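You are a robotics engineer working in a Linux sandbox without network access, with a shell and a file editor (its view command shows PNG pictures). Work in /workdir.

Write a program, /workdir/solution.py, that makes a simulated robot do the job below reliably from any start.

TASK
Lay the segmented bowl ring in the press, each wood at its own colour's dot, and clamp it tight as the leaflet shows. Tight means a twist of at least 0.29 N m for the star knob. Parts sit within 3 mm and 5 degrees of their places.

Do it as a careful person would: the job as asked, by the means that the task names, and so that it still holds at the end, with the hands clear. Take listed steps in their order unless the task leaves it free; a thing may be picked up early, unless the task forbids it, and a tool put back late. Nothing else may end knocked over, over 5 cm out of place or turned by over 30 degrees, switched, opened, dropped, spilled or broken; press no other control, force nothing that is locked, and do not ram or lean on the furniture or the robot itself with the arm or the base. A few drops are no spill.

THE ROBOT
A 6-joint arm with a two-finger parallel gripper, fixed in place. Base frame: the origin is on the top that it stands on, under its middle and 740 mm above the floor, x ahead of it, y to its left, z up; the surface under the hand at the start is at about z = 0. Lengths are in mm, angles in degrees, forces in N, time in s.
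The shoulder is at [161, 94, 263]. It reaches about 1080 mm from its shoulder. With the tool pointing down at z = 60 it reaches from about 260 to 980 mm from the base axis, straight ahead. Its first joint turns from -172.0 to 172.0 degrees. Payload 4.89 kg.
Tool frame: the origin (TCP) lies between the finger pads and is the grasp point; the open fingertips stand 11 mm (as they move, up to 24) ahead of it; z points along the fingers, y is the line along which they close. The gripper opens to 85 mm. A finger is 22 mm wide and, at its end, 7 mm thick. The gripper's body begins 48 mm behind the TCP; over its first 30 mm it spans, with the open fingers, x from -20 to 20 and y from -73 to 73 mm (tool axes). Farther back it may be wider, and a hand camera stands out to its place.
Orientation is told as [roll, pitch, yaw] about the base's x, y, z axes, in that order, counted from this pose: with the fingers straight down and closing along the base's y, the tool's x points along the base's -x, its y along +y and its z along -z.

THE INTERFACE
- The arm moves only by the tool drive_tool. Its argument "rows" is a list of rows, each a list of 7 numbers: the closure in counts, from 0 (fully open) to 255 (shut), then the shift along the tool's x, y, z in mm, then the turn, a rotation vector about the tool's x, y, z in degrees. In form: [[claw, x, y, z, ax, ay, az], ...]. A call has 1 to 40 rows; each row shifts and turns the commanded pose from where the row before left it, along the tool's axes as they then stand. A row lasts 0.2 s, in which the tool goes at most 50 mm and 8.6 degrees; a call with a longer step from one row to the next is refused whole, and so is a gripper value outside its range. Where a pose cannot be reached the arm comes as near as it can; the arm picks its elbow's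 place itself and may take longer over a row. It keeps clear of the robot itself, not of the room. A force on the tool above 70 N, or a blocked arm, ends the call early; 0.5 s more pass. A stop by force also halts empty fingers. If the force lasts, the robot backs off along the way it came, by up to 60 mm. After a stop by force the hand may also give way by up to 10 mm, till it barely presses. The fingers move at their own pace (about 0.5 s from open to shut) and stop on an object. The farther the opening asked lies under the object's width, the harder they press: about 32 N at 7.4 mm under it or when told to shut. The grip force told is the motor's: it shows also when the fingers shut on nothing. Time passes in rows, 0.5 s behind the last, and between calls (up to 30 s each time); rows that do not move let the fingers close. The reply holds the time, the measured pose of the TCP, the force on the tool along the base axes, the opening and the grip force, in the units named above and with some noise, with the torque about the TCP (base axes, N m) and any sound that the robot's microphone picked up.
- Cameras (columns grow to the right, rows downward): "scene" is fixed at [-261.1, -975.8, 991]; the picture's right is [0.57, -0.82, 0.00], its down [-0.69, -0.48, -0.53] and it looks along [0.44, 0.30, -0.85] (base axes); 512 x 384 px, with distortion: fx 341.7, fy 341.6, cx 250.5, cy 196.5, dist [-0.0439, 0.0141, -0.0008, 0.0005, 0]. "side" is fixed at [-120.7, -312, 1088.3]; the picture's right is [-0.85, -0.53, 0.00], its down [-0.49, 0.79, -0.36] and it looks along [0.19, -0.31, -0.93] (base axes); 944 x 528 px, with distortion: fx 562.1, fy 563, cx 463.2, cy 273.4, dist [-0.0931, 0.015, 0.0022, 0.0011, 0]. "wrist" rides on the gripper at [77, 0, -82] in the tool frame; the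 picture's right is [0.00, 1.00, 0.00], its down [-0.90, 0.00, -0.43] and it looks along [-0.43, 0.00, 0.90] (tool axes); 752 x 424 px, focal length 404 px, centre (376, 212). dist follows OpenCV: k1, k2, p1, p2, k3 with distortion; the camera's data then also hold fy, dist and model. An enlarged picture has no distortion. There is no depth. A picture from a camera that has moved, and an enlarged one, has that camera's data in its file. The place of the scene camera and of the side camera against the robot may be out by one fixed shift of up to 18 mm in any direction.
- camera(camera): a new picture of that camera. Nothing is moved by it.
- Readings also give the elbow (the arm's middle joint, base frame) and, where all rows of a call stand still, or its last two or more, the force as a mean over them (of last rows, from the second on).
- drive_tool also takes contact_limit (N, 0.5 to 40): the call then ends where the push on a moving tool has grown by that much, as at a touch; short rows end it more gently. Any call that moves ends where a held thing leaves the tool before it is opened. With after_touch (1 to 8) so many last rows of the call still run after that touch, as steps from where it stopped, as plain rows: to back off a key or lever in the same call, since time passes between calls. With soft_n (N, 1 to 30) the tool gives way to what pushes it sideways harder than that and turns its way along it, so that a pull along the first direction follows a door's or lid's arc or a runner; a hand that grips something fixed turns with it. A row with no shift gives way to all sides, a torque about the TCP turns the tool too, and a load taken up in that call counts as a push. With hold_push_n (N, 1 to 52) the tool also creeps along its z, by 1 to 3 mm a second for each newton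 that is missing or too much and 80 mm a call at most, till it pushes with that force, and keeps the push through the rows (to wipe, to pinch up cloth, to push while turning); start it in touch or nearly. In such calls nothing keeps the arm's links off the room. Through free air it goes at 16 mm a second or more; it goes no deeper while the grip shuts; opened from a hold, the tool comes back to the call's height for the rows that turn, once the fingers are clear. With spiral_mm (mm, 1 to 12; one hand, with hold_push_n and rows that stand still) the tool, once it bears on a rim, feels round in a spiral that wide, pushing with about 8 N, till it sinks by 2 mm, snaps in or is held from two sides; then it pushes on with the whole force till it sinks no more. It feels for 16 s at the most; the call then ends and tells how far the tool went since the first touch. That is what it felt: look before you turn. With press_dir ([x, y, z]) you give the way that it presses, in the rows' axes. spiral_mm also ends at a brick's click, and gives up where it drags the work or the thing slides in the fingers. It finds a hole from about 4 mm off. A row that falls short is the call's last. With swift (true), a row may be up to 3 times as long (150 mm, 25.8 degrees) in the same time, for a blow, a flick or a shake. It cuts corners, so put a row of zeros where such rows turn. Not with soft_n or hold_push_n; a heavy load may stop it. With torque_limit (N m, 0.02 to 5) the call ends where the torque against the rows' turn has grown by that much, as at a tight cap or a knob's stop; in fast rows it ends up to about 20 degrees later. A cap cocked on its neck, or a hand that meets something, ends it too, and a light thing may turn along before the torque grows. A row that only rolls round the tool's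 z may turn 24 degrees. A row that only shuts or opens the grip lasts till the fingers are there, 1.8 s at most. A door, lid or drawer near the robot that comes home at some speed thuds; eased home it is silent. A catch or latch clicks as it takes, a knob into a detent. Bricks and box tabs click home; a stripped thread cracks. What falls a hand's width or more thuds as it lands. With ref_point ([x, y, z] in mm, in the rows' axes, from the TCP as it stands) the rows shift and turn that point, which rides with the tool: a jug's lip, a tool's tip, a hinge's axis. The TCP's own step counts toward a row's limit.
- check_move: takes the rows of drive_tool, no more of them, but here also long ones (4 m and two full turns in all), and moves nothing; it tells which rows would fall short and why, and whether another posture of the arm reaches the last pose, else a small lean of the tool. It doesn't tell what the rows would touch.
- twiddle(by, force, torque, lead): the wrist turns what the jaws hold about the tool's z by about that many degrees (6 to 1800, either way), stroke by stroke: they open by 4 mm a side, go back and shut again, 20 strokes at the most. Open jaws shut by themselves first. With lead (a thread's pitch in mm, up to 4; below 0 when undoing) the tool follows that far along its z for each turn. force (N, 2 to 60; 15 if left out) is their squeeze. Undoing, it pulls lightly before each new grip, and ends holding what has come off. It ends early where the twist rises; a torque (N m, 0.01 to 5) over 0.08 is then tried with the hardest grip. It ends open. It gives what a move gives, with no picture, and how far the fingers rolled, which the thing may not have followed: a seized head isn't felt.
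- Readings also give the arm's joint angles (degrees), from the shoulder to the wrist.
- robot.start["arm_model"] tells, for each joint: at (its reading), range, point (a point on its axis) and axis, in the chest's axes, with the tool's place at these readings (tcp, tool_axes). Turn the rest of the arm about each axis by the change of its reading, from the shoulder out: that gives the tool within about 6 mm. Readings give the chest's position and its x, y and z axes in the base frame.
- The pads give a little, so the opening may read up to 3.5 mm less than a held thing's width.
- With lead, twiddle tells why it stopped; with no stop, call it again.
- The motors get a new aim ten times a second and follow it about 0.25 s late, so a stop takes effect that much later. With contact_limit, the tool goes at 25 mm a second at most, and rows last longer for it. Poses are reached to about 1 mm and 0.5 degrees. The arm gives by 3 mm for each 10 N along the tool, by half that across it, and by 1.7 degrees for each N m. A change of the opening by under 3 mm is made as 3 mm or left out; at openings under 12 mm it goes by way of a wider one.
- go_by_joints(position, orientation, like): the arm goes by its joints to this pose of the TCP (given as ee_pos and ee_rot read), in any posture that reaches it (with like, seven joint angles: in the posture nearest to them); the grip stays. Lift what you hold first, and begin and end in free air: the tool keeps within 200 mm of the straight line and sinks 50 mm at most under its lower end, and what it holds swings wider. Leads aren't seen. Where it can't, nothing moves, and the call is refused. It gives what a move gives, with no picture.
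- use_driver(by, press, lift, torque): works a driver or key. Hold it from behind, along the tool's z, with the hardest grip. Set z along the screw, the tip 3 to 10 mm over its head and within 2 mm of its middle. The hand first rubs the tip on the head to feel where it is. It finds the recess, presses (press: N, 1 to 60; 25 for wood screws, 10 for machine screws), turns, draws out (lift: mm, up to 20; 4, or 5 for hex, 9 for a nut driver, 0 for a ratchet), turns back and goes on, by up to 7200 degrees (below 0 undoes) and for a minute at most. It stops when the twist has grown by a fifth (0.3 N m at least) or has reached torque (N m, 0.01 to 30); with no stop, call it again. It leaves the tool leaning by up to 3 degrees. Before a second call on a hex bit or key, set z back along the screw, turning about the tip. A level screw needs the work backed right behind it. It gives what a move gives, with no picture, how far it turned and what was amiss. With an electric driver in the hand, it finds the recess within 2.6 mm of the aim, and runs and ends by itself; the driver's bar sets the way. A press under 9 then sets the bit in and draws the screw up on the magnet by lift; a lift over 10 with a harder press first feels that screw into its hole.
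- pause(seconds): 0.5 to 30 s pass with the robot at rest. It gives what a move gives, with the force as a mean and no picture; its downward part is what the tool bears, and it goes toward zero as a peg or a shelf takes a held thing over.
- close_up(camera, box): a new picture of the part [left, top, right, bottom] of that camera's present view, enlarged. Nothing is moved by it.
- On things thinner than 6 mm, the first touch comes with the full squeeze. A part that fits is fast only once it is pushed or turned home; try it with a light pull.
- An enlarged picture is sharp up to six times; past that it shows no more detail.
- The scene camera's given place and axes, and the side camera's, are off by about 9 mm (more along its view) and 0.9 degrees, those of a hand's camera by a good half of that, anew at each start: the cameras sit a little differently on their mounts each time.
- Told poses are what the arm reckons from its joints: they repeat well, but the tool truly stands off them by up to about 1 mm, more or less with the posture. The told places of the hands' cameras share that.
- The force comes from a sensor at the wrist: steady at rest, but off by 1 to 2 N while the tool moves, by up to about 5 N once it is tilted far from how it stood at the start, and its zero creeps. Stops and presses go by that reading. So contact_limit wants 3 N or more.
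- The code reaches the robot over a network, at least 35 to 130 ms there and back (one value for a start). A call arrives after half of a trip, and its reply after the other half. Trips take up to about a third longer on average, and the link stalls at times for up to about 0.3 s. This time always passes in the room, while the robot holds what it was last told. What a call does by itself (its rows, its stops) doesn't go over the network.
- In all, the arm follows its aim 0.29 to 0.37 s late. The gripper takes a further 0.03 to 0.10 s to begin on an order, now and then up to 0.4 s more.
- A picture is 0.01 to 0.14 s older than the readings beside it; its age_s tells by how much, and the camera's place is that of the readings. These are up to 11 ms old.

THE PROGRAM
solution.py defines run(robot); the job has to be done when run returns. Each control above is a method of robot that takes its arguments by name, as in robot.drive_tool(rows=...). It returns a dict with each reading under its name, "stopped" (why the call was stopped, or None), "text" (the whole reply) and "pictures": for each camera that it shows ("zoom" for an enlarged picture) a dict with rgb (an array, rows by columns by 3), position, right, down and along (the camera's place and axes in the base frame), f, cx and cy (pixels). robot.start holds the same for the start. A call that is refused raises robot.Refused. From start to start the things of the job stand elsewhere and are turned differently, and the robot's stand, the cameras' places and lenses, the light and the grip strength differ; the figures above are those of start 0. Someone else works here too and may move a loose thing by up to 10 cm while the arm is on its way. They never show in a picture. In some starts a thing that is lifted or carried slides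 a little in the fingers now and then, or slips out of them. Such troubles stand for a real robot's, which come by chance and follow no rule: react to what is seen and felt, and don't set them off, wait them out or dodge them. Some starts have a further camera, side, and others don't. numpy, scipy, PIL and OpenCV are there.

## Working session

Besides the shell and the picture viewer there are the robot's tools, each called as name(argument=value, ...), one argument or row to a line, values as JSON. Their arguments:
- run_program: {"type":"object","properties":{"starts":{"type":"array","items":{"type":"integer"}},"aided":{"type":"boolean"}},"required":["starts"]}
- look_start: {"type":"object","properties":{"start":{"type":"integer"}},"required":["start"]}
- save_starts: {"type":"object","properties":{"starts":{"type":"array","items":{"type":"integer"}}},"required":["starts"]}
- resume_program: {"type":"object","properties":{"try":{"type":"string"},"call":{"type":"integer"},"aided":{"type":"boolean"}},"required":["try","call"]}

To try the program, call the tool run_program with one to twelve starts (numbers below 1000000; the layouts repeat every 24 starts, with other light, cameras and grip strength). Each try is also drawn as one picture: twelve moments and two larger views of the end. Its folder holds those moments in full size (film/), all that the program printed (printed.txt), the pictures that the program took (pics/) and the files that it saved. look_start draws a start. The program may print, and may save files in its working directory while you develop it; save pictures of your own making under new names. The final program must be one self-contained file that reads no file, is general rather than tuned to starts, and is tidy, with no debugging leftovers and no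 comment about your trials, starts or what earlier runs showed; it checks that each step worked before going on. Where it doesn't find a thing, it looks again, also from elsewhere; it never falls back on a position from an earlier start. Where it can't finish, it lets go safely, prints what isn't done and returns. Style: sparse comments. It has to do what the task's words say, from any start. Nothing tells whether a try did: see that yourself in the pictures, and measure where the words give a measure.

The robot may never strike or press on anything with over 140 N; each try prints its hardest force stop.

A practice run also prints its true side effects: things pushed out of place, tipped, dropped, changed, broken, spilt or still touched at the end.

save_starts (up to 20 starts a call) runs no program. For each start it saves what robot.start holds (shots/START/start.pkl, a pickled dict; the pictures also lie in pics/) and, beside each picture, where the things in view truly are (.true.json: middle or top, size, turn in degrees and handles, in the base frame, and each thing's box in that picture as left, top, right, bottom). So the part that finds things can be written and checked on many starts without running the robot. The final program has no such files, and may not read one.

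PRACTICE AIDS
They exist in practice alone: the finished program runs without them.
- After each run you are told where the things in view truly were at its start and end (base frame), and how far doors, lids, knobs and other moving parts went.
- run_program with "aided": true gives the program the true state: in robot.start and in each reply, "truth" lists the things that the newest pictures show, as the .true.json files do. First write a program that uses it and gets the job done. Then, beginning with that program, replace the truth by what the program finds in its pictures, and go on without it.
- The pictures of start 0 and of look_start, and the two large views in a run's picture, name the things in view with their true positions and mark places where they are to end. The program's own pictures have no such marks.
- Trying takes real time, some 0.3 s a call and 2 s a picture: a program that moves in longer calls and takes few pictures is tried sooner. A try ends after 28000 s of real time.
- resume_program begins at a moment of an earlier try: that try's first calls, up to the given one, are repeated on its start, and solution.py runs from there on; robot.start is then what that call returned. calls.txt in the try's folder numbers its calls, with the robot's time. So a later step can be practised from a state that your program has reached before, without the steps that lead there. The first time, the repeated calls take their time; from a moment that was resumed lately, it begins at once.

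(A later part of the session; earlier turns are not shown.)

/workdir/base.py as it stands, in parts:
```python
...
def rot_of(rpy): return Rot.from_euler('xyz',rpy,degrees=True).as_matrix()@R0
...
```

```bash
cd /workdir; grep -v -e '^elbow' -e '^chest' -e '^joint' -e '^torque' runs/007_start1/printed.txt
```

```text
big [-0.9 -0.2 -0.2] [0.1 0.  0. ] [0.0, 0.1, 0.6] [-0.02, 0.02, -0.01] 85.3 0.1 None 2.5 1.66
zero [-0.5 -0.1 -0.3] [-0.1  0.1  0. ] [0.3, 0.2, 0.7] [-0.02, 0.05, -0.02] 85.3 0.1 None 3.5 0.52
zero [-0.5 -0.1 -0.3] [-0.1  0.1  0. ] [0.2, 0.3, 0.7] [-0.03, 0.04, -0.01] 85.3 0.2 None 4.4 0.6
zero [-0.5 -0.1 -0.3] [-0.1  0.1  0. ] [0.2, 0.3, 0.5] [-0.04, 0.03, -0.01] 85.3 0.1 None 5.3 0.6
zero [-0.5 -0.1 -0.3] [-0.1  0.1  0. ] [-0.1, 0.3, 0.6] [-0.03, 0.01, -0.02] 85.3 0.0 None 6.2 1.15
zero4 [-0.5 -0.1 -0.3] [-0.1  0.1  0. ] [0.2, 0.4, 0.7] [-0.05, 0.03, 0.0] 85.3 0.1 None 7.7 0.72
zero4 [-0.5 -0.1 -0.3] [-0.1  0.1  0. ] [0.1, 0.4, 0.4] [-0.06, 0.03, 0.0] 85.3 0.0 None 9.2 0.93
pause [-0.5 -0.1 -0.3] [-0.1, 0.1, 0.0]
pause [-0.5 -0.1 -0.3] [-0.1, 0.1, 0.0]
pause [-0.5 -0.1 -0.3] [-0.1, 0.1, 0.0]
x.3 [-0.2 -0.1 -0.3] [-0.1  0.1  0. ] [0.2, 0.4, 0.4] [-0.04, 0.03, -0.02] 85.3 0.0 None 13.2 0.97
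x.3 [ 0.1 -0.1 -0.3] [-0.1  0.1  0. ] [0.4, 0.3, 0.5] [-0.04, 0.07, -0.01] 85.3 0.1 None 14.2 0.87
x.3 [-0.9 -0.1 -0.4] [-0.1  0.1  0. ] [-0.1, 0.1, 0.3] [0.0, -0.03, 0.0] 85.3 0.0 None 15.1 0.51
x.3 [-0.6 -0.1 -0.4] [-0.1  0.1  0. ] [-0.1, -0.1, 0.2] [0.02, -0.01, -0.01] 85.3 0.1 None 16.0 0.52
z2 [-0.6 -0.1 -0.2] [-0.1  0.1  0. ] [-0.1, 0.1, 0.4] [-0.02, 0.0, 0.0] 85.3 0.0 None 16.9 0.66
z2 [-0.7  0.2 -0.4] [-0.   0.1  0. ] [-0.3, 0.1, 0.3] [-0.01, -0.03, 0.01] 85.3 0.2 None 17.8 1.16
z2 [-0.7  0.  -0.2] [-0.1  0.1  0. ] [-0.2, 0.1, 0.2] [-0.01, -0.02, 0.0] 85.3 0.2 None 18.7 0.51
z2 [-0.5 -0.1  0.1] [-0.1  0.1  0. ] [-0.3, -0.4, 0.3] [0.05, -0.03, 0.01] 85.3 0.1 None 19.6 0.69
down [-0.6  0.  -0.2] [-0.   0.1  0. ] [0.0, -0.1, 0.2] [0.02, 0.0, 0.0] 85.3 0.1 None 20.5 0.56
up [-0.6 -0.1  0. ] [-0.1  0.1  0. ] [-0.2, 0.3, -0.9] [-0.03, -0.02, -0.01] 85.3 0.1 None 21.4 0.53
down [-0.7 -0.2 -0.4] [-0.   0.1  0. ] [0.1, -0.1, 0.6] [0.02, 0.02, 0.0] 85.3 0.1 None 22.4 0.79
up [-0.7 -0.1  0. ] [-0.1  0.1  0. ] [-0.2, -0.3, -0.3] [0.04, -0.02, -0.02] 85.3 0.1 None 23.3 1.15
down [-0.4 -0.1 -0.2] [-0.   0.1  0. ] [-0.2, -0.3, 0.6] [0.05, -0.02, 0.0] 85.3 0.2 None 24.2 0.77
up [-0.7  0.5  0. ] [-0.1  0.1  0. ] [-0.4, 0.4, -0.1] [-0.04, -0.05, -0.03] 85.3 0.0 None 25.1 0.78
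down cl [-0.6  0.   0.2] [-0.   0.1  0. ] [-0.1, 0.2, 0.5] [-0.01, -0.01, 0.0] 85.3 0.1 None 27.0 1.23
up cl [-0.5  0.3  0.1] [-0.1  0.1  0. ] [0.1, 0.0, -0.2] [0.01, 0.02, -0.01] 85.3 0.1 None 28.9 1.0
down cl [-0.5  0.1  0. ] [-0.   0.1  0. ] [0.3, 0.2, 0.4] [-0.03, 0.04, 0.01] 85.3 0.1 None 30.9 1.64
up cl [-0.4  0.3  0.3] [-0.1  0.1  0. ] [-0.3, 0.2, -0.5] [-0.02, -0.04, -0.02] 85.3 0.1 None 32.8 1.2
down cl [-0.5 -0.1  0.2] [-0.1  0.1  0. ] [0.0, 0.0, 0.6] [0.0, 0.01, 0.0] 85.3 0.0 None 34.7 1.13
up cl [-0.6  0.4  0.3] [-0.1  0.1  0. ] [-0.2, 0.2, -0.4] [-0.03, -0.03, -0.01] 85.3 0.0 None 36.6 1.5
down z [-0.4  0.3 -0.3] [-0.1  0.1  0. ] [-0.5, -0.1, 0.4] [0.01, -0.08, 0.01] 85.3 0.2 None 37.9 0.81
up z [-0.3  0.1  0.1] [-0.1  0.1  0. ] [-0.6, -0.3, -0.4] [0.04, -0.08, -0.03] 85.3 0.1 None 39.2 0.73
down z [-0.5  0.3  0.2] [-0.1  0.1  0. ] [0.2, -0.2, 0.4] [0.04, 0.02, 0.0] 85.3 0.1 None 40.5 0.68
up z [-0.5  0.4  0.1] [-0.1  0.1  0. ] [-0.6, 0.0, -0.7] [0.02, -0.09, 0.0] 85.3 0.1 None 41.9 1.21
claw 50 [-0.5  0.4  0. ] [-0.1  0.1  0. ] [-0.5, 0.0, -0.6] [0.01, -0.06, -0.01] 68.0 0.0 None 43.0 0.6
claw 100 [-0.5  0.4  0. ] [-0.1  0.1  0. ] [-0.5, -0.1, -0.7] [0.03, -0.08, -0.01] 52.0 0.0 None 44.1 0.59
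claw 130 [-0.5  0.4  0. ] [-0.1  0.1  0. ] [-0.7, -0.1, -0.8] [0.04, -0.1, -0.01] 42.2 0.0 None 45.2 0.67
claw 150 [-0.5  0.3 -0.1] [-0.1  0.1  0. ] [-0.5, -0.2, -0.7] [0.04, -0.07, -0.02] 35.4 0.1 None 46.3 0.61
claw 170 [-0.5  0.4 -0.1] [-0.1  0.1  0. ] [-0.6, 0.1, -0.7] [0.01, -0.09, -0.01] 27.9 0.0 None 47.5 0.78
claw 185 [-0.5  0.3 -0.2] [-0.1  0.1  0. ] [-0.5, 0.2, -0.8] [-0.01, -0.06, -0.02] 23.1 0.1 None 48.6 0.68
claw 200 [-0.5  0.3 -0.2] [-0.1  0.1  0. ] [-0.5, 0.2, -0.9] [-0.02, -0.08, -0.01] 18.0 0.1 None 49.8 0.61
claw 220 [-0.5  0.3 -0.2] [-0.1  0.1  0. ] [-0.6, -0.1, -0.6] [0.03, -0.1, -0.02] 11.9 0.1 None 50.9 0.66
claw 255 [-0.5  0.3 -0.3] [-0.1  0.1  0. ] [-0.7, -0.1, -0.9] [0.03, -0.09, -0.01] 0.0 16.7 None 52.0 0.65
claw 170 [-0.5  0.3 -0.3] [-0.1  0.1  0. ] [-0.6, 0.1, -0.6] [0.0, -0.08, -0.02] 27.9 0.0 None 53.2 0.77
claw 160 [-0.5  0.3 -0.3] [-0.1  0.1  0. ] [-0.7, 0.0, -0.9] [0.01, -0.09, -0.01] 32.0 0.2 None 54.8 1.18
claw 150 [-0.5  0.3 -0.3] [-0.1  0.1  0. ] [-0.2, -0.1, -0.9] [0.03, -0.03, -0.01] 34.7 0.0 None 56.3 1.31
claw 0 [-0.5  0.3 -0.4] [-0.1  0.1  0. ] [-0.7, -0.1, -0.8] [0.02, -0.1, -0.01] 85.3 0.1 None 57.5 1.04
{'stopped': None, 'text': 'would fall short: row 1 (row 1: joint 3 at its end (1 is at the shoulder); short by 129.0 mm and 0.0 degrees; no clear posture reaches the last pose from here)', 'would fall short': 'row 1 (row 1: joint 3 at its end (1 is at the shoulder); short by 129.0 mm and 0.0 degrees; no clear posture reaches the last pose from here)', 'pictures': {}}
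{'stopped': None, 'text': 'every row is in reach', 'every row is in reach': '', 'pictures': {}}
{'stopped': None, 'text': 'would fall short: row 1 (row 1: joint 6 at its end (1 is at the shoulder); short by 1.0 mm and 64.0 degrees; another posture of the arm reaches the last pose)', 'would fall short': 'row 1 (row 1: joint 6 at its end (1 is at the shoulder); short by 1.0 mm and 64.0 degrees; another posture of the arm reaches the last pose)', 'pictures': {}}
go [  60 -600   45] err [-0.1  0.3  0. ] [0.3 0.  0.1] F [-0.1, 0.1, 0.3] None [] 59.6
255 time_s: 62.7
ee_pos: [60.4, -599.6, 23.6]
ee_rot: [0.2, 0.1, 0.1]
wrist_force: [-0.2, -0.3, 1.4]
grip_width: 0.0
gripper_force: 15.8
stopped in row 13: the force on the tool changed by as much as was asked; the commanded pose now lies on the row's line, as far along as the tool got
[60.4, -599.6, 23.7] [-0.1, -0.2, 1.3]
[60.4, -599.6, 23.6] [-0.2, 0.6, 3.5]
[60.2, -600.0, 43.1] [-0.3, 0.3, -0.5]
go [  60 -600   45] err [ 0.3  0.3 -0.1] [0.2 0.1 0.1] F [-0.5, -0.2, -0.4] None [] 67.1
183 time_s: 70.3
ee_pos: [60.3, -599.5, 23.9]
ee_rot: [0.2, 0.1, 0.1]
wrist_force: [-0.4, 0.5, 1.3]
grip_width: 24.1
gripper_force: 0.1
stopped in row 13: the force on the tool changed by as much as was asked; the commanded pose now lies on the row's line, as far along as the tool got
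[60.3, -599.5, 23.9] [-0.2, 0.5, 1.0]
[60.3, -599.6, 23.9] [-0.3, 1.0, 3.0]
[60.2, -599.5, 42.7] [-0.1, -0.1, -1.1]
go [  60 -600   45] err [ 0.4 -0.9 -0.1] [-0.2 -0.2  0.1] F [0.4, 0.0, -0.4] None [] 75.4
150 time_s: 78.6
ee_pos: [59.9, -600.9, 23.1]
ee_rot: [-0.2, -0.2, 0.1]
wrist_force: [-0.9, 0.1, 1.3]
grip_width: 35.4
gripper_force: 0.7
stopped in row 13: the force on the tool changed by as much as was asked; the commanded pose now lies on the row's line, as far along as the tool got
[59.9, -600.9, 23.1] [-0.8, 0.0, 1.0]
[59.9, -601.0, 23.0] [-0.2, 0.0, 3.2]
[60.0, -600.3, 41.5] [0.3, -0.3, -1.0]
go [  60 -600   45] err [-0.3 -0.7  0.7] [ 0.1  0.1 -0.5] F [-0.1, 0.1, -0.4] None [] 83.0
100 time_s: 86.6
ee_pos: [60.0, -600.7, 20.5]
ee_rot: [0.1, 0.1, -0.5]
wrist_force: [0.3, -0.1, 1.1]
grip_width: 52.0
gripper_force: 0.1
stopped in row 15: the force on the tool changed by as much as was asked; the commanded pose now lies on the row's line, as far along as the tool got
[60.0, -600.7, 20.5] [0.4, -0.1, 0.4]
[60.0, -600.7, 20.4] [0.3, 0.0, 3.0]
[60.0, -600.3, 39.5] [-0.6, -0.5, -0.7]
go [  60 -600   45] err [ 0.2 -0.3 -0.2] [ 0.1  0.1 -0. ] F [-0.3, -0.4, -0.7] None [] 91.8
0 time_s: 96.3
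ee_pos: [59.8, -600.1, 10.9]
ee_rot: [0.1, 0.1, 0.0]
wrist_force: [-0.2, 0.1, 1.2]
grip_width: 85.3
gripper_force: 0.8
stopped in row 20: the force on the tool changed by as much as was asked; the commanded pose now lies on the row's line, as far along as the tool got
[59.8, -600.1, 10.9] [0.1, -0.4, 0.8]
[59.7, -600.2, 10.8] [-0.1, 0.0, 3.1]
[60.3, -599.4, 29.5] [0.1, -0.3, -0.1]
```

```bash
cd /workdir && cat > tmp/top.py <<'E'
import pickle, numpy as np, cv2, json, glob
def proj(c,X):
    q=X-c['position']; z=q@c['along']; x=q@c['right']/z; y=q@c['down']/z
    if 'dist' in c:
        k1,k2,p1,p2,k3=c['dist']; r2=x*x+y*y; s=1+k1*r2+k2*r2*r2+k3*r2**3
        x,y=x*s+2*p1*x*y+p2*(r2+2*x*x),y*s+p1*(r2+2*y*y)+2*p2*x*y
    return np.stack([c['cx']+c['f']*x,c['cy']+c.get('fy',c['f'])*y],-1)
ims=[]
S=2.2
for i in range(24):
    s=pickle.load(open(f'shots/{i}/start.pkl','rb'))
    x0,y0=(1150,250) if i in (9,14,20) else (850,100)
    xs=x0-np.arange(0,1050,S); ys=y0-np.arange(0,1350,S)
    X=np.stack([*np.meshgrid(xs,ys,indexing='ij'),np.zeros((len(xs),len(ys)))+5],-1)
    c=s['pictures']['side']; P=proj(c,X).astype(np.float32)
    im=cv2.remap(np.ascontiguousarray(c['rgb'][:,:,::-1]),P[...,0],P[...,1],cv2.INTER_LINEAR)
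    px=lambda p:(int((y0-p[1])/S),int((x0-p[0])/S))
    for f in glob.glob(f'shots/{i}/pics/*.true.json'):
        for t in json.load(open(f))['things']:
            a=np.radians(t['yaw']); R=np.array([[np.cos(a),-np.sin(a)],[np.sin(a),np.cos(a)]])
            pts=np.array([[-1,-1],[1,-1],[1,1],[-1,1]])*np.array(t['size'][:2])/2@R.T+t['centre'][:2]
            cv2.polylines(im,[np.array([px(p) for p in pts])],True,(255,0,255),1)
    cv2.circle(im,px((60,0)),int(926/S),(0,255,0),1)
    cv2.putText(im,str(i),(5,25),0,0.9,(0,255,255),2)
    ims.append(im)
for k in (0,12):
    cv2.imwrite(f'tmp/top_{k}.png',np.vstack([np.hstack(ims[k+r*3:k+r*3+3]) for r in range(4)]))
E
python3 tmp/top.py
```

```text
(no output)
```

View /workdir/tmp/top_0.png

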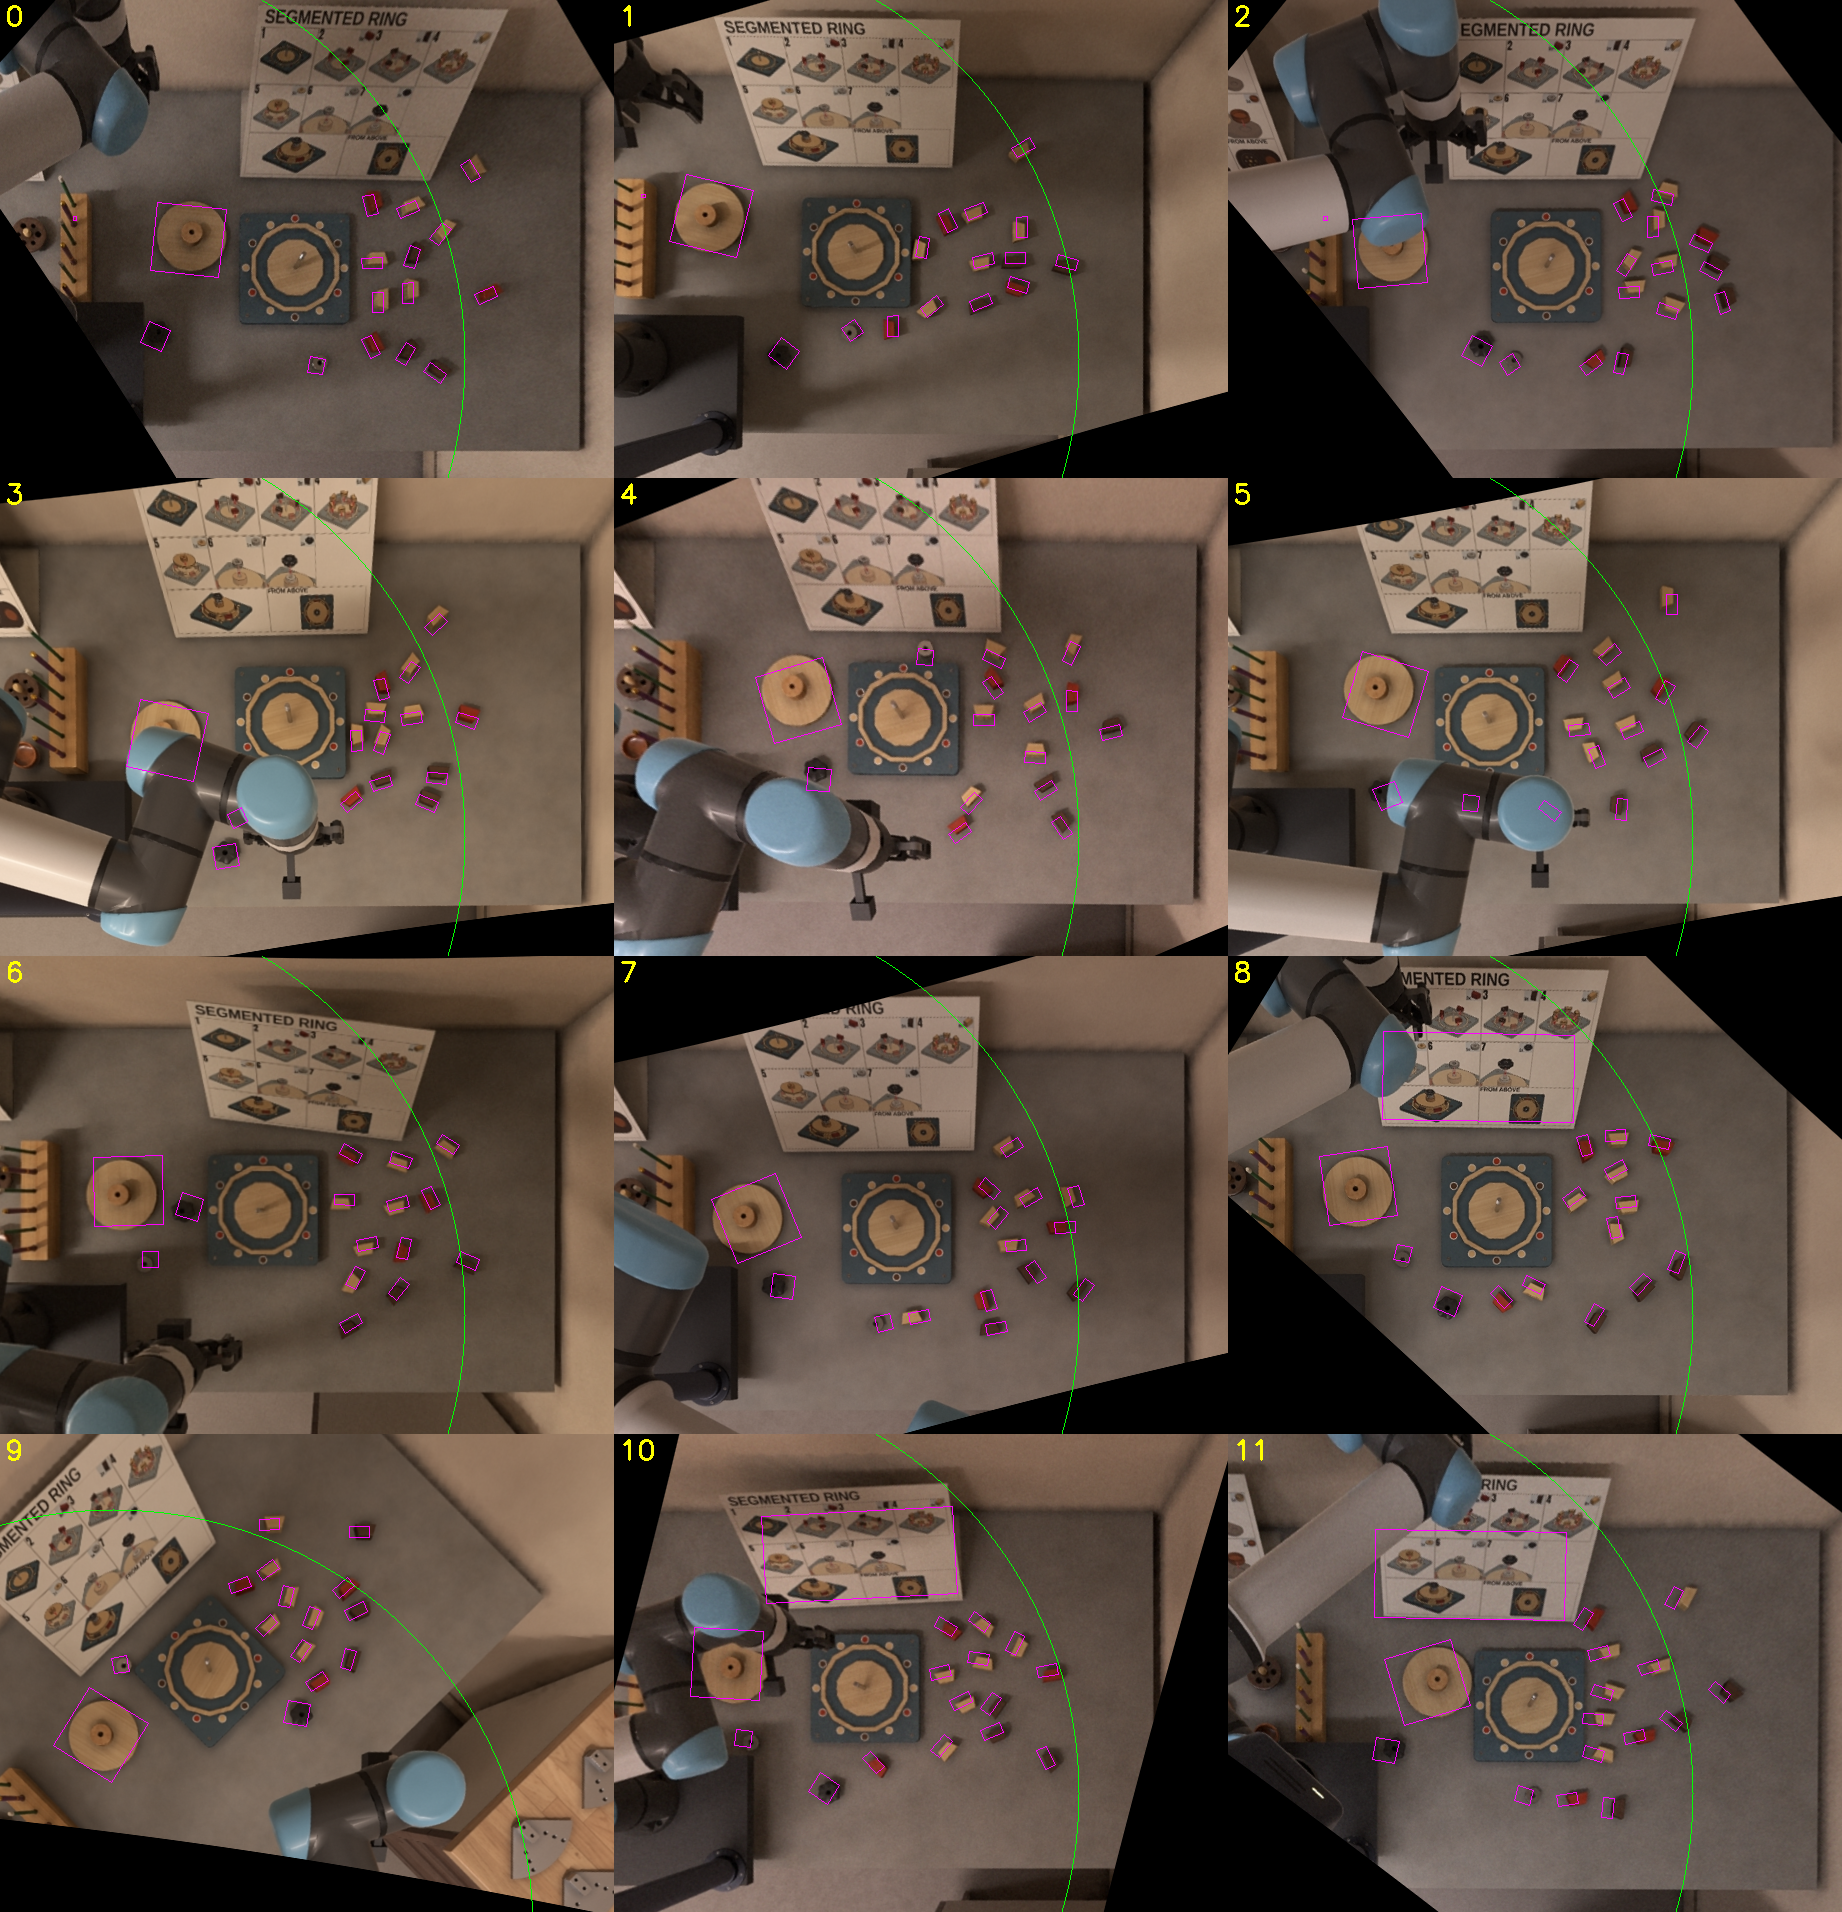

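View /workdir/tmp/top_12.png

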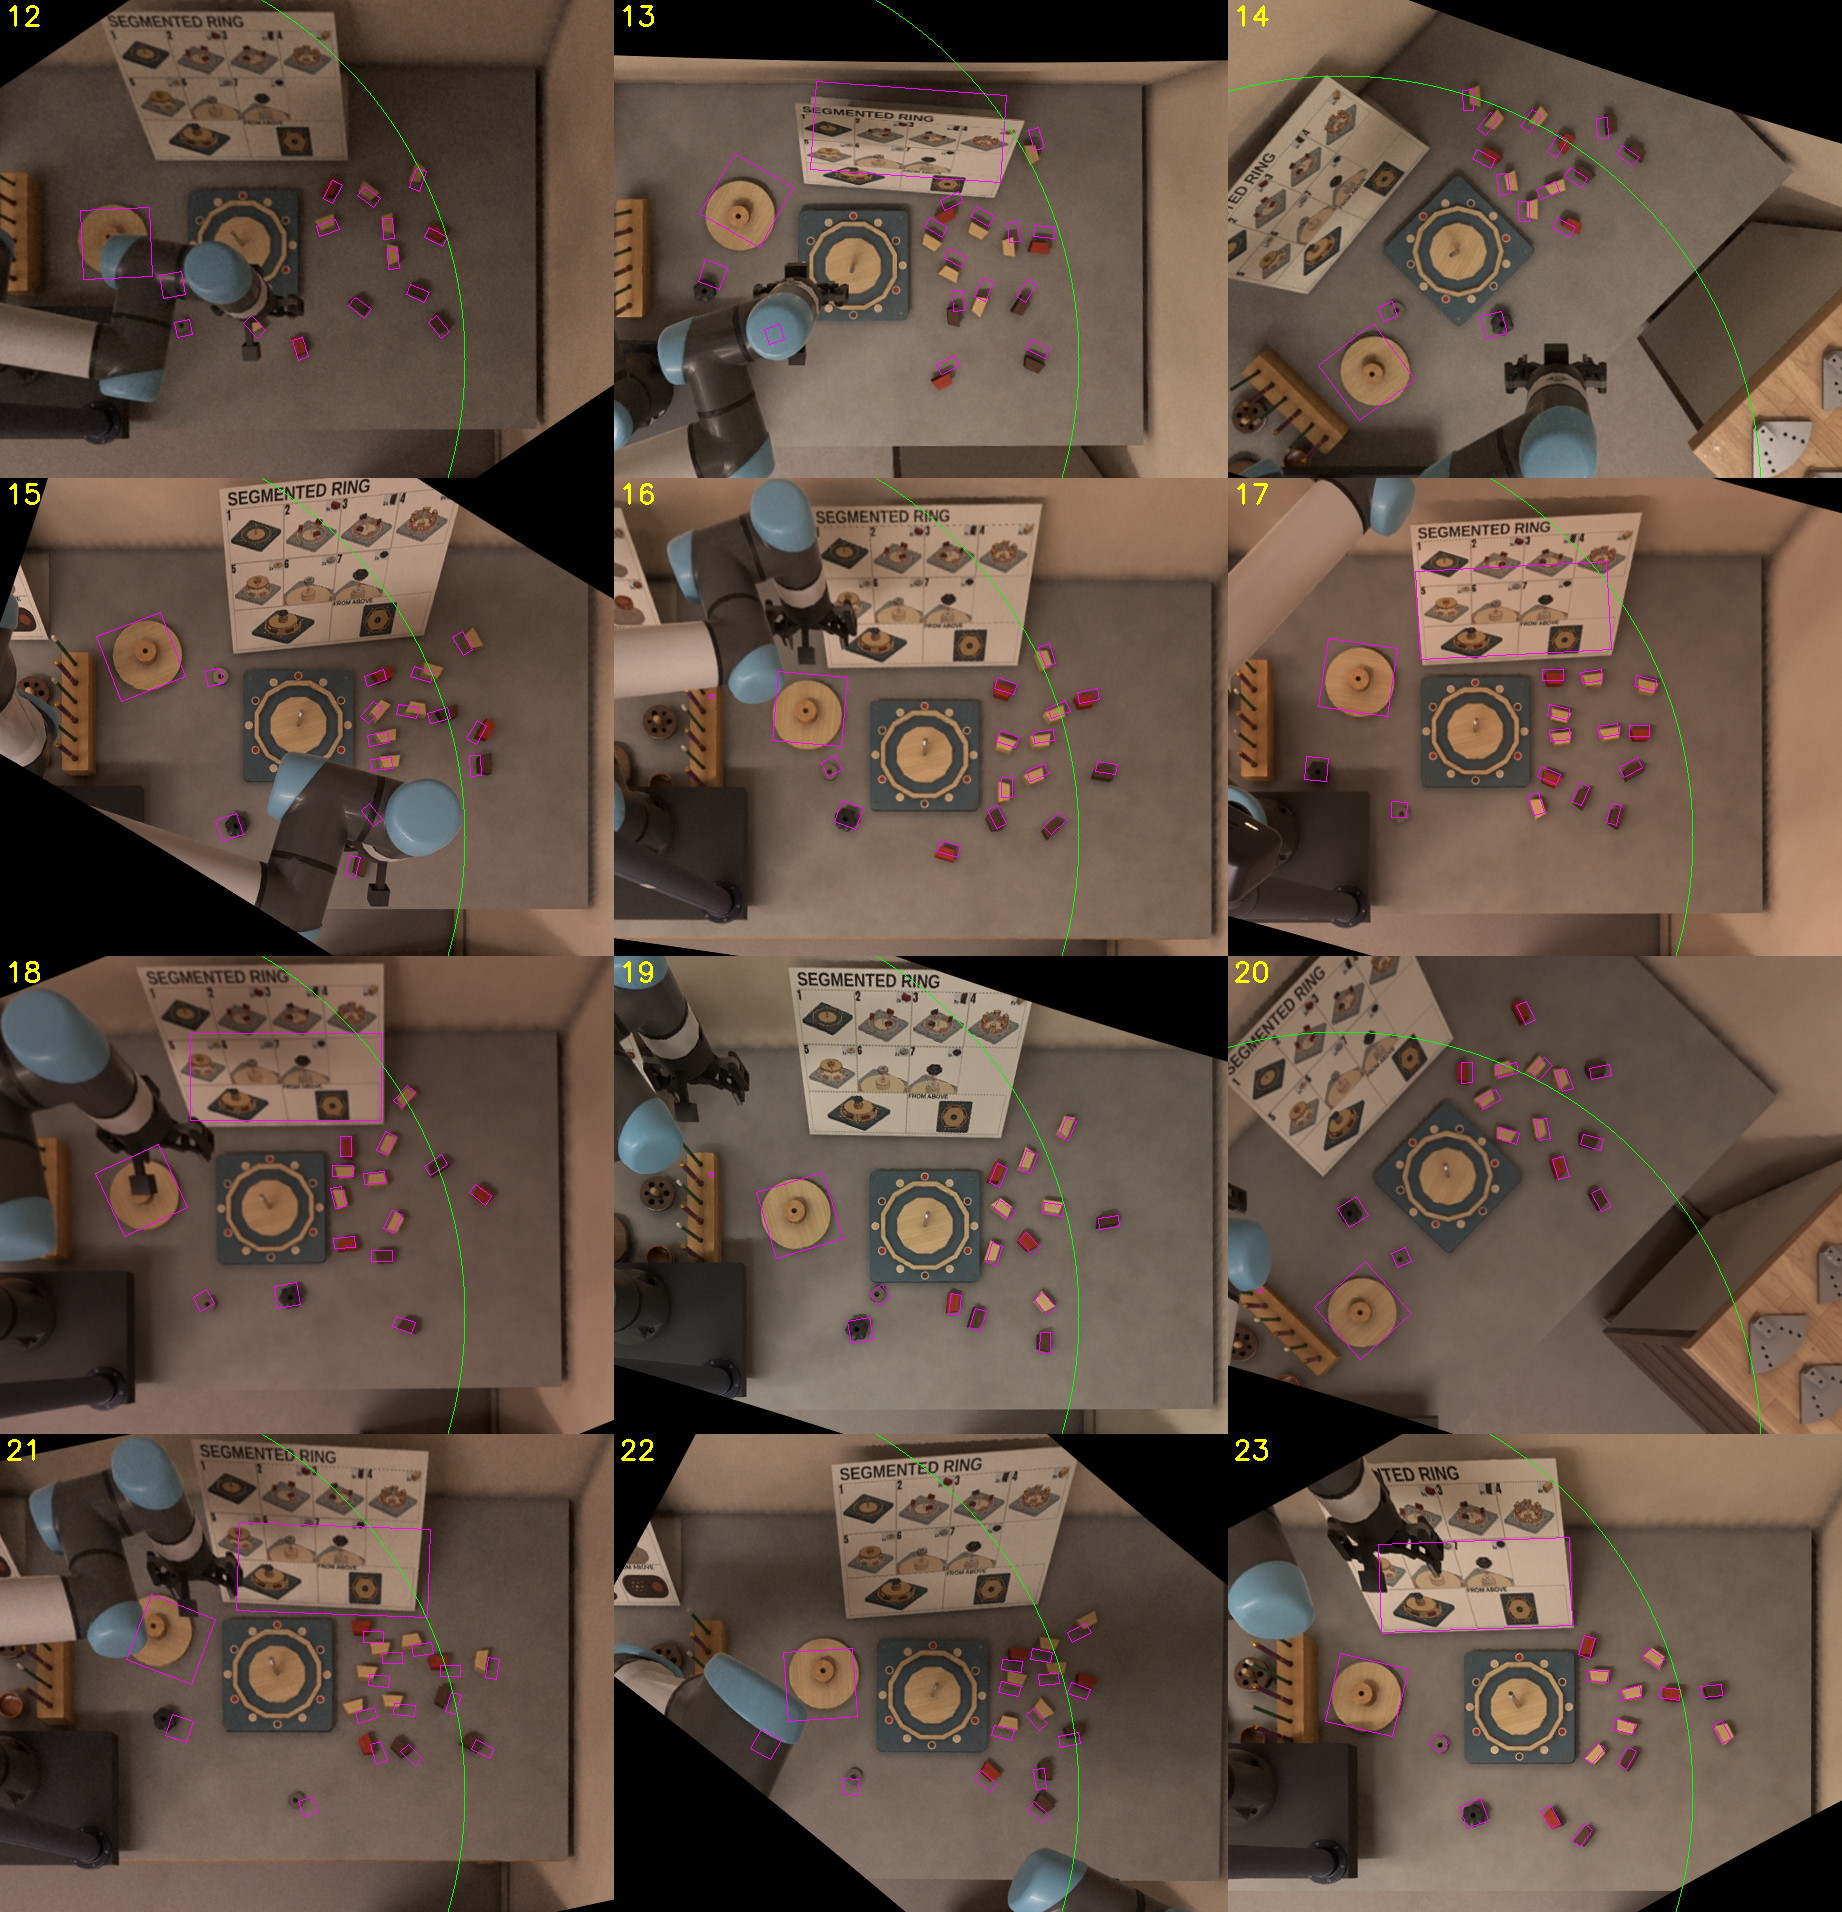

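```bash
cd /workdir && cat > tmp/cal2.py <<'E'
import sys; sys.path.insert(0,'/workdir')
from base import *
import glob
al=np.array([-.43,0,.9028]); 
for run in ('005','006','007'):
  for f in sorted(glob.glob(f'runs/{run}_start1/rec_*.pkl')):
    r=pickle.load(open(f,'rb')); ps=r['rep']['pictures']
    if not ps: continue
    c=list(ps.values())[0]; a=r['arm']; R=rot_of(a['ee_rot']); p=np.array(a['ee_pos'])
    Rc=np.array([c['right'],c['down'],c['along']]).T
    print(run,p,a['ee_rot'],np.round(c['position']-p-R@[76.9,0,-80.3],2),np.round(R.T@c['along'],4),np.round(R.T@c['right'],4))
for i in range(12):
    a=pickle.load(open(f'shots/{i}/start.pkl','rb')); c=a['pictures']['wrist']; R=rot_of(a['ee_rot']); p=np.array(a['ee_pos'])
    print(i,p,a['ee_rot'],np.round(c['position']-p-R@[76.9,0,-80.3],2),np.round(R.T@c['along'],4),np.round(R.T@c['right'],4), np.round(np.array(a['arm_model']['tcp'])+a['chest position']-p,2))
E
python3 tmp/cal2.py
```

```text
005 [ 240.6 -440.7  200.5] [-0.1, 0.1, 0.0] [-0.74 -0.44 -0.13] [-4.287e-01  7.000e-04  9.035e-01] [-1.e-04  1.e+00 -7.e-04]
005 [ 266.2 -397.3  199.4] [0.0, -0.2, -59.7] [-0.76 -0.24 -0.03] [-0.4293 -0.0011  0.9032] [-5.e-04  1.e+00  1.e-03]
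005 [ 314.1 -397.7  200. ] [0.2, 0.0, -120.3] [-0.56 -0.44  0.  ] [-4.305e-01 -7.000e-04  9.026e-01] [-6.e-04  1.e+00  5.e-04]
005 [ 338.9 -439.9  200.5] [0.2, 0.2, -179.8] [-0.82 -0.25 -0.07] [-4.314e-01  2.000e-04  9.021e-01] [-6.e-04  1.e+00 -4.e-04]
005 [ 290.1 -456.5  199.7] [0.3, 19.9, -90.1] [-0.66 -0.68 -0.18] [-0.4294 -0.002   0.9032] [-0.0013  1.      0.0015]
005 [ 306.9 -439.5  200.3] [0.2, 20.0, -0.1] [-0.2  -0.3  -0.06] [-4.286e-01 -1.000e-04  9.035e-01] [-5.e-04  1.e+00 -1.e-04]
005 [ 265.5 -482.7  200.5] [0.0, -0.1, 60.0] [-0.38 -0.08  0.13] [-0.4294  0.0014  0.9031] [-5.0e-04  1.0e+00 -1.7e-03]
005 [ 274.4 -440.4  129.8] [0.1, 0.1, 0.0] [-0.74 -0.26 -0.03] [-4.299e-01  3.000e-04  9.030e-01] [-6.e-04  1.e+00 -8.e-04]
005 [ 274.4 -440.4  129.8] [0.1, 0.1, 0.0] [-0.74 -0.26 -0.03] [-4.299e-01  3.000e-04  9.030e-01] [-6.e-04  1.e+00 -8.e-04]
006 [ 216.9 -439.8  189.4] [0.0, -29.8, 0.0] [-1.36 -0.4  -0.16] [-4.300e-01  3.000e-04  9.029e-01] [-4.e-04  1.e+00 -5.e-04]
006 [ 332.8 -439.6  184.7] [-0.1, 25.1, -0.3] [-0.03 -0.63 -0.34] [-0.4298  0.      0.9029] [-7.e-04  1.e+00 -3.e-04]
006 [ 370.4 -474.5  112. ] [-0.1, 25.1, -89.9] [-0.48 -0.78 -0.24] [-4.308e-01 -9.000e-04  9.025e-01] [-1.6e-03  1.0e+00  3.0e-04]
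006 [ 314.7 -440.1  123. ] [0.1, -20.0, 0.0] [-1.07  0.04  0.04] [-4.294e-01 -3.000e-04  9.031e-01] [-7.e-04  1.e+00  1.e-04]
006 [ 157.  -424.7   99.9] [-0.2, 25.2, 0.2] [-0.21 -0.46  0.1 ] [-4.289e-01  5.000e-04  9.033e-01] [-2.e-04  1.e+00 -7.e-04]
006 [ 158.  -468.   199.4] [11.8, -13.6, 86.2] [-0.41 -0.69 -0.32] [-0.43    0.0011  0.9029] [ 2.0e-04  1.0e+00 -1.1e-03]
006 [ 153.8 -449.1  195.5] [11.4, -10.5, 85.8] [-0.34 -0.42 -0.18] [-0.43    0.0012  0.9027] [-5.0000e-04  1.0001e+00 -1.6000e-03]
006 [ 150.  -442.1  195.9] [11.1, -12.2, 85.4] [-0.45 -0.04  0.03] [-4.306e-01  9.000e-04  9.025e-01] [-0.0012  1.     -0.0017]
006 [ 374.9 -226.6  154.3] [-0.2, -25.3, 90.0] [-0.62 -0.86 -0.23] [-4.305e-01 -3.000e-04  9.025e-01] [-1.1e-03  1.0e+00 -1.0e-04]
006 [374.4 -81.6 170.5] [0.4, 24.9, 90.0] [-0.26  0.34 -0.31] [-0.4308  0.0017  0.9024] [ 8.0e-04  1.0e+00 -1.5e-03]
006 [ 211.5 -599.3  105.7] [0.2, 24.9, 0.0] [ 0.14 -0.22  0.19] [-4.288e-01  1.000e-04  9.033e-01] [-9.e-04  1.e+00 -6.e-04]
006 [ 120.  -598.8  115.9] [0.3, -20.2, -0.1] [-1.2  -0.45 -0.11] [-4.282e-01 -9.000e-04  9.036e-01] [-2.e-04  1.e+00  9.e-04]
007 [ 198.3 -439.7  191.9] [-0.1, 0.1, 0.0] [-0.24 -0.44  0.17] [-0.4286  0.0011  0.9036] [ 1.0e-04  1.0e+00 -1.2e-03]
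007 [ 198.3 -439.7  191.8] [-0.1, 0.1, 0.0] [-0.24 -0.44  0.17] [-0.4286  0.0011  0.9036] [ 1.0e-04  1.0e+00 -1.2e-03]
007 [ 198.3 -439.7  191.7] [-0.1, 0.1, 0.0] [-0.24 -0.44  0.17] [-0.4286  0.0011  0.9036] [-0.      1.     -0.0012]
007 [ 198.3 -439.7  191.7] [-0.1, 0.1, 0.0] [-0.24 -0.44  0.07] [-0.4286  0.0011  0.9036] [-0.      1.     -0.0012]
0 [ 417.8 -187.   305.3] [-0.1, 0.0, 0.0] [-0.7   0.66  0.1 ] [-4.310e-01 -2.000e-04  9.024e-01] [1.2e-03 1.0e+00 8.0e-04] [-0.3 -0.4  0.4]
1 [ 421.5 -209.1  376.8] [-0.1, 0.1, 0.0] [-0.84 -0.44  0.07] [-4.288e-01  8.000e-04  9.035e-01] [ 2.e-04  1.e+00 -8.e-04] [-0.4 -0.3  0. ]
2 [ 358.3 -376.9  305.3] [0.0, 0.0, 0.1] [-0.1   0.73 -0.1 ] [-4.296e-01 -1.000e-04  9.030e-01] [0.0018 1.     0.001 ] [-0.1 -0.4 -0.1]
3 [   3.9 -567.8  292.9] [0.0, -0.1, 0.0] [-0.56  0.7  -0.07] [-0.4285  0.0024  0.9035] [ 8.0e-04  1.0e+00 -2.3e-03] [ 0.2  0.3 -0.1]
4 [ -23.1 -600.3  348.4] [0.0, 0.0, 0.1] [-0.7   0.13  0.4 ] [-4.295e-01 -4.000e-04  9.031e-01] [-1.8e-03  1.0e+00 -4.0e-04] [-0.3  0.2  0.3]
5 [  82.5 -605.   312.3] [0.0, 0.0, 0.0] [ 0.5 -0.5  0.3] [-4.289e-01  4.000e-04  9.034e-01] [1.e-03 1.e+00 1.e-04] [0.1 0.  0.1]
6 [ 110.5 -437.7  377.6] [0.0, 0.0, 0.0] [0.5 0.1 0.1] [-0.4309 -0.0013  0.9024] [9.0e-04 1.0e+00 1.8e-03] [ 0.2  0.2 -0.4]
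7 [-174.4 -755.8  358.4] [0.0, 0.0, 0.1] [-0.1  -0.37  0.2 ] [-0.429  -0.0011  0.9033] [-1.4e-03  1.0e+00  6.0e-04] [-0.3 -0.1  0.1]
8 [ 516.  -297.4  287.4] [0.1, 0.0, -0.1] [ 1.1  -0.09 -0.1 ] [-0.4301 -0.0012  0.9027] [-1.4e-03  1.0e+00  7.0e-04] [ 0.2 -0.2  0.1]
9 [ 359.6 -462.6  292.2] [-0.1, 0.0, 0.0] [0.4  0.16 0.4 ] [-0.4294  0.0014  0.9031] [ 6.0e-04  1.0e+00 -1.1e-03] [ 0.   0.4 -0.1]
10 [ 332.7 -412.4  379.4] [0.0, 0.0, 0.0] [-0.6  0.5 -0.3] [-4.315e-01 -8.000e-04  9.021e-01] [4.0e-04 1.0e+00 1.1e-03] [-0.1 -0.3  0. ]
11 [ 538.1 -314.   372.6] [0.0, 0.0, 0.0] [ 0.2  1.1 -0.2] [-0.4306  0.0011  0.9025] [ 6.e-04  1.e+00 -9.e-04] [ 0.   0.1 -0.2]
```

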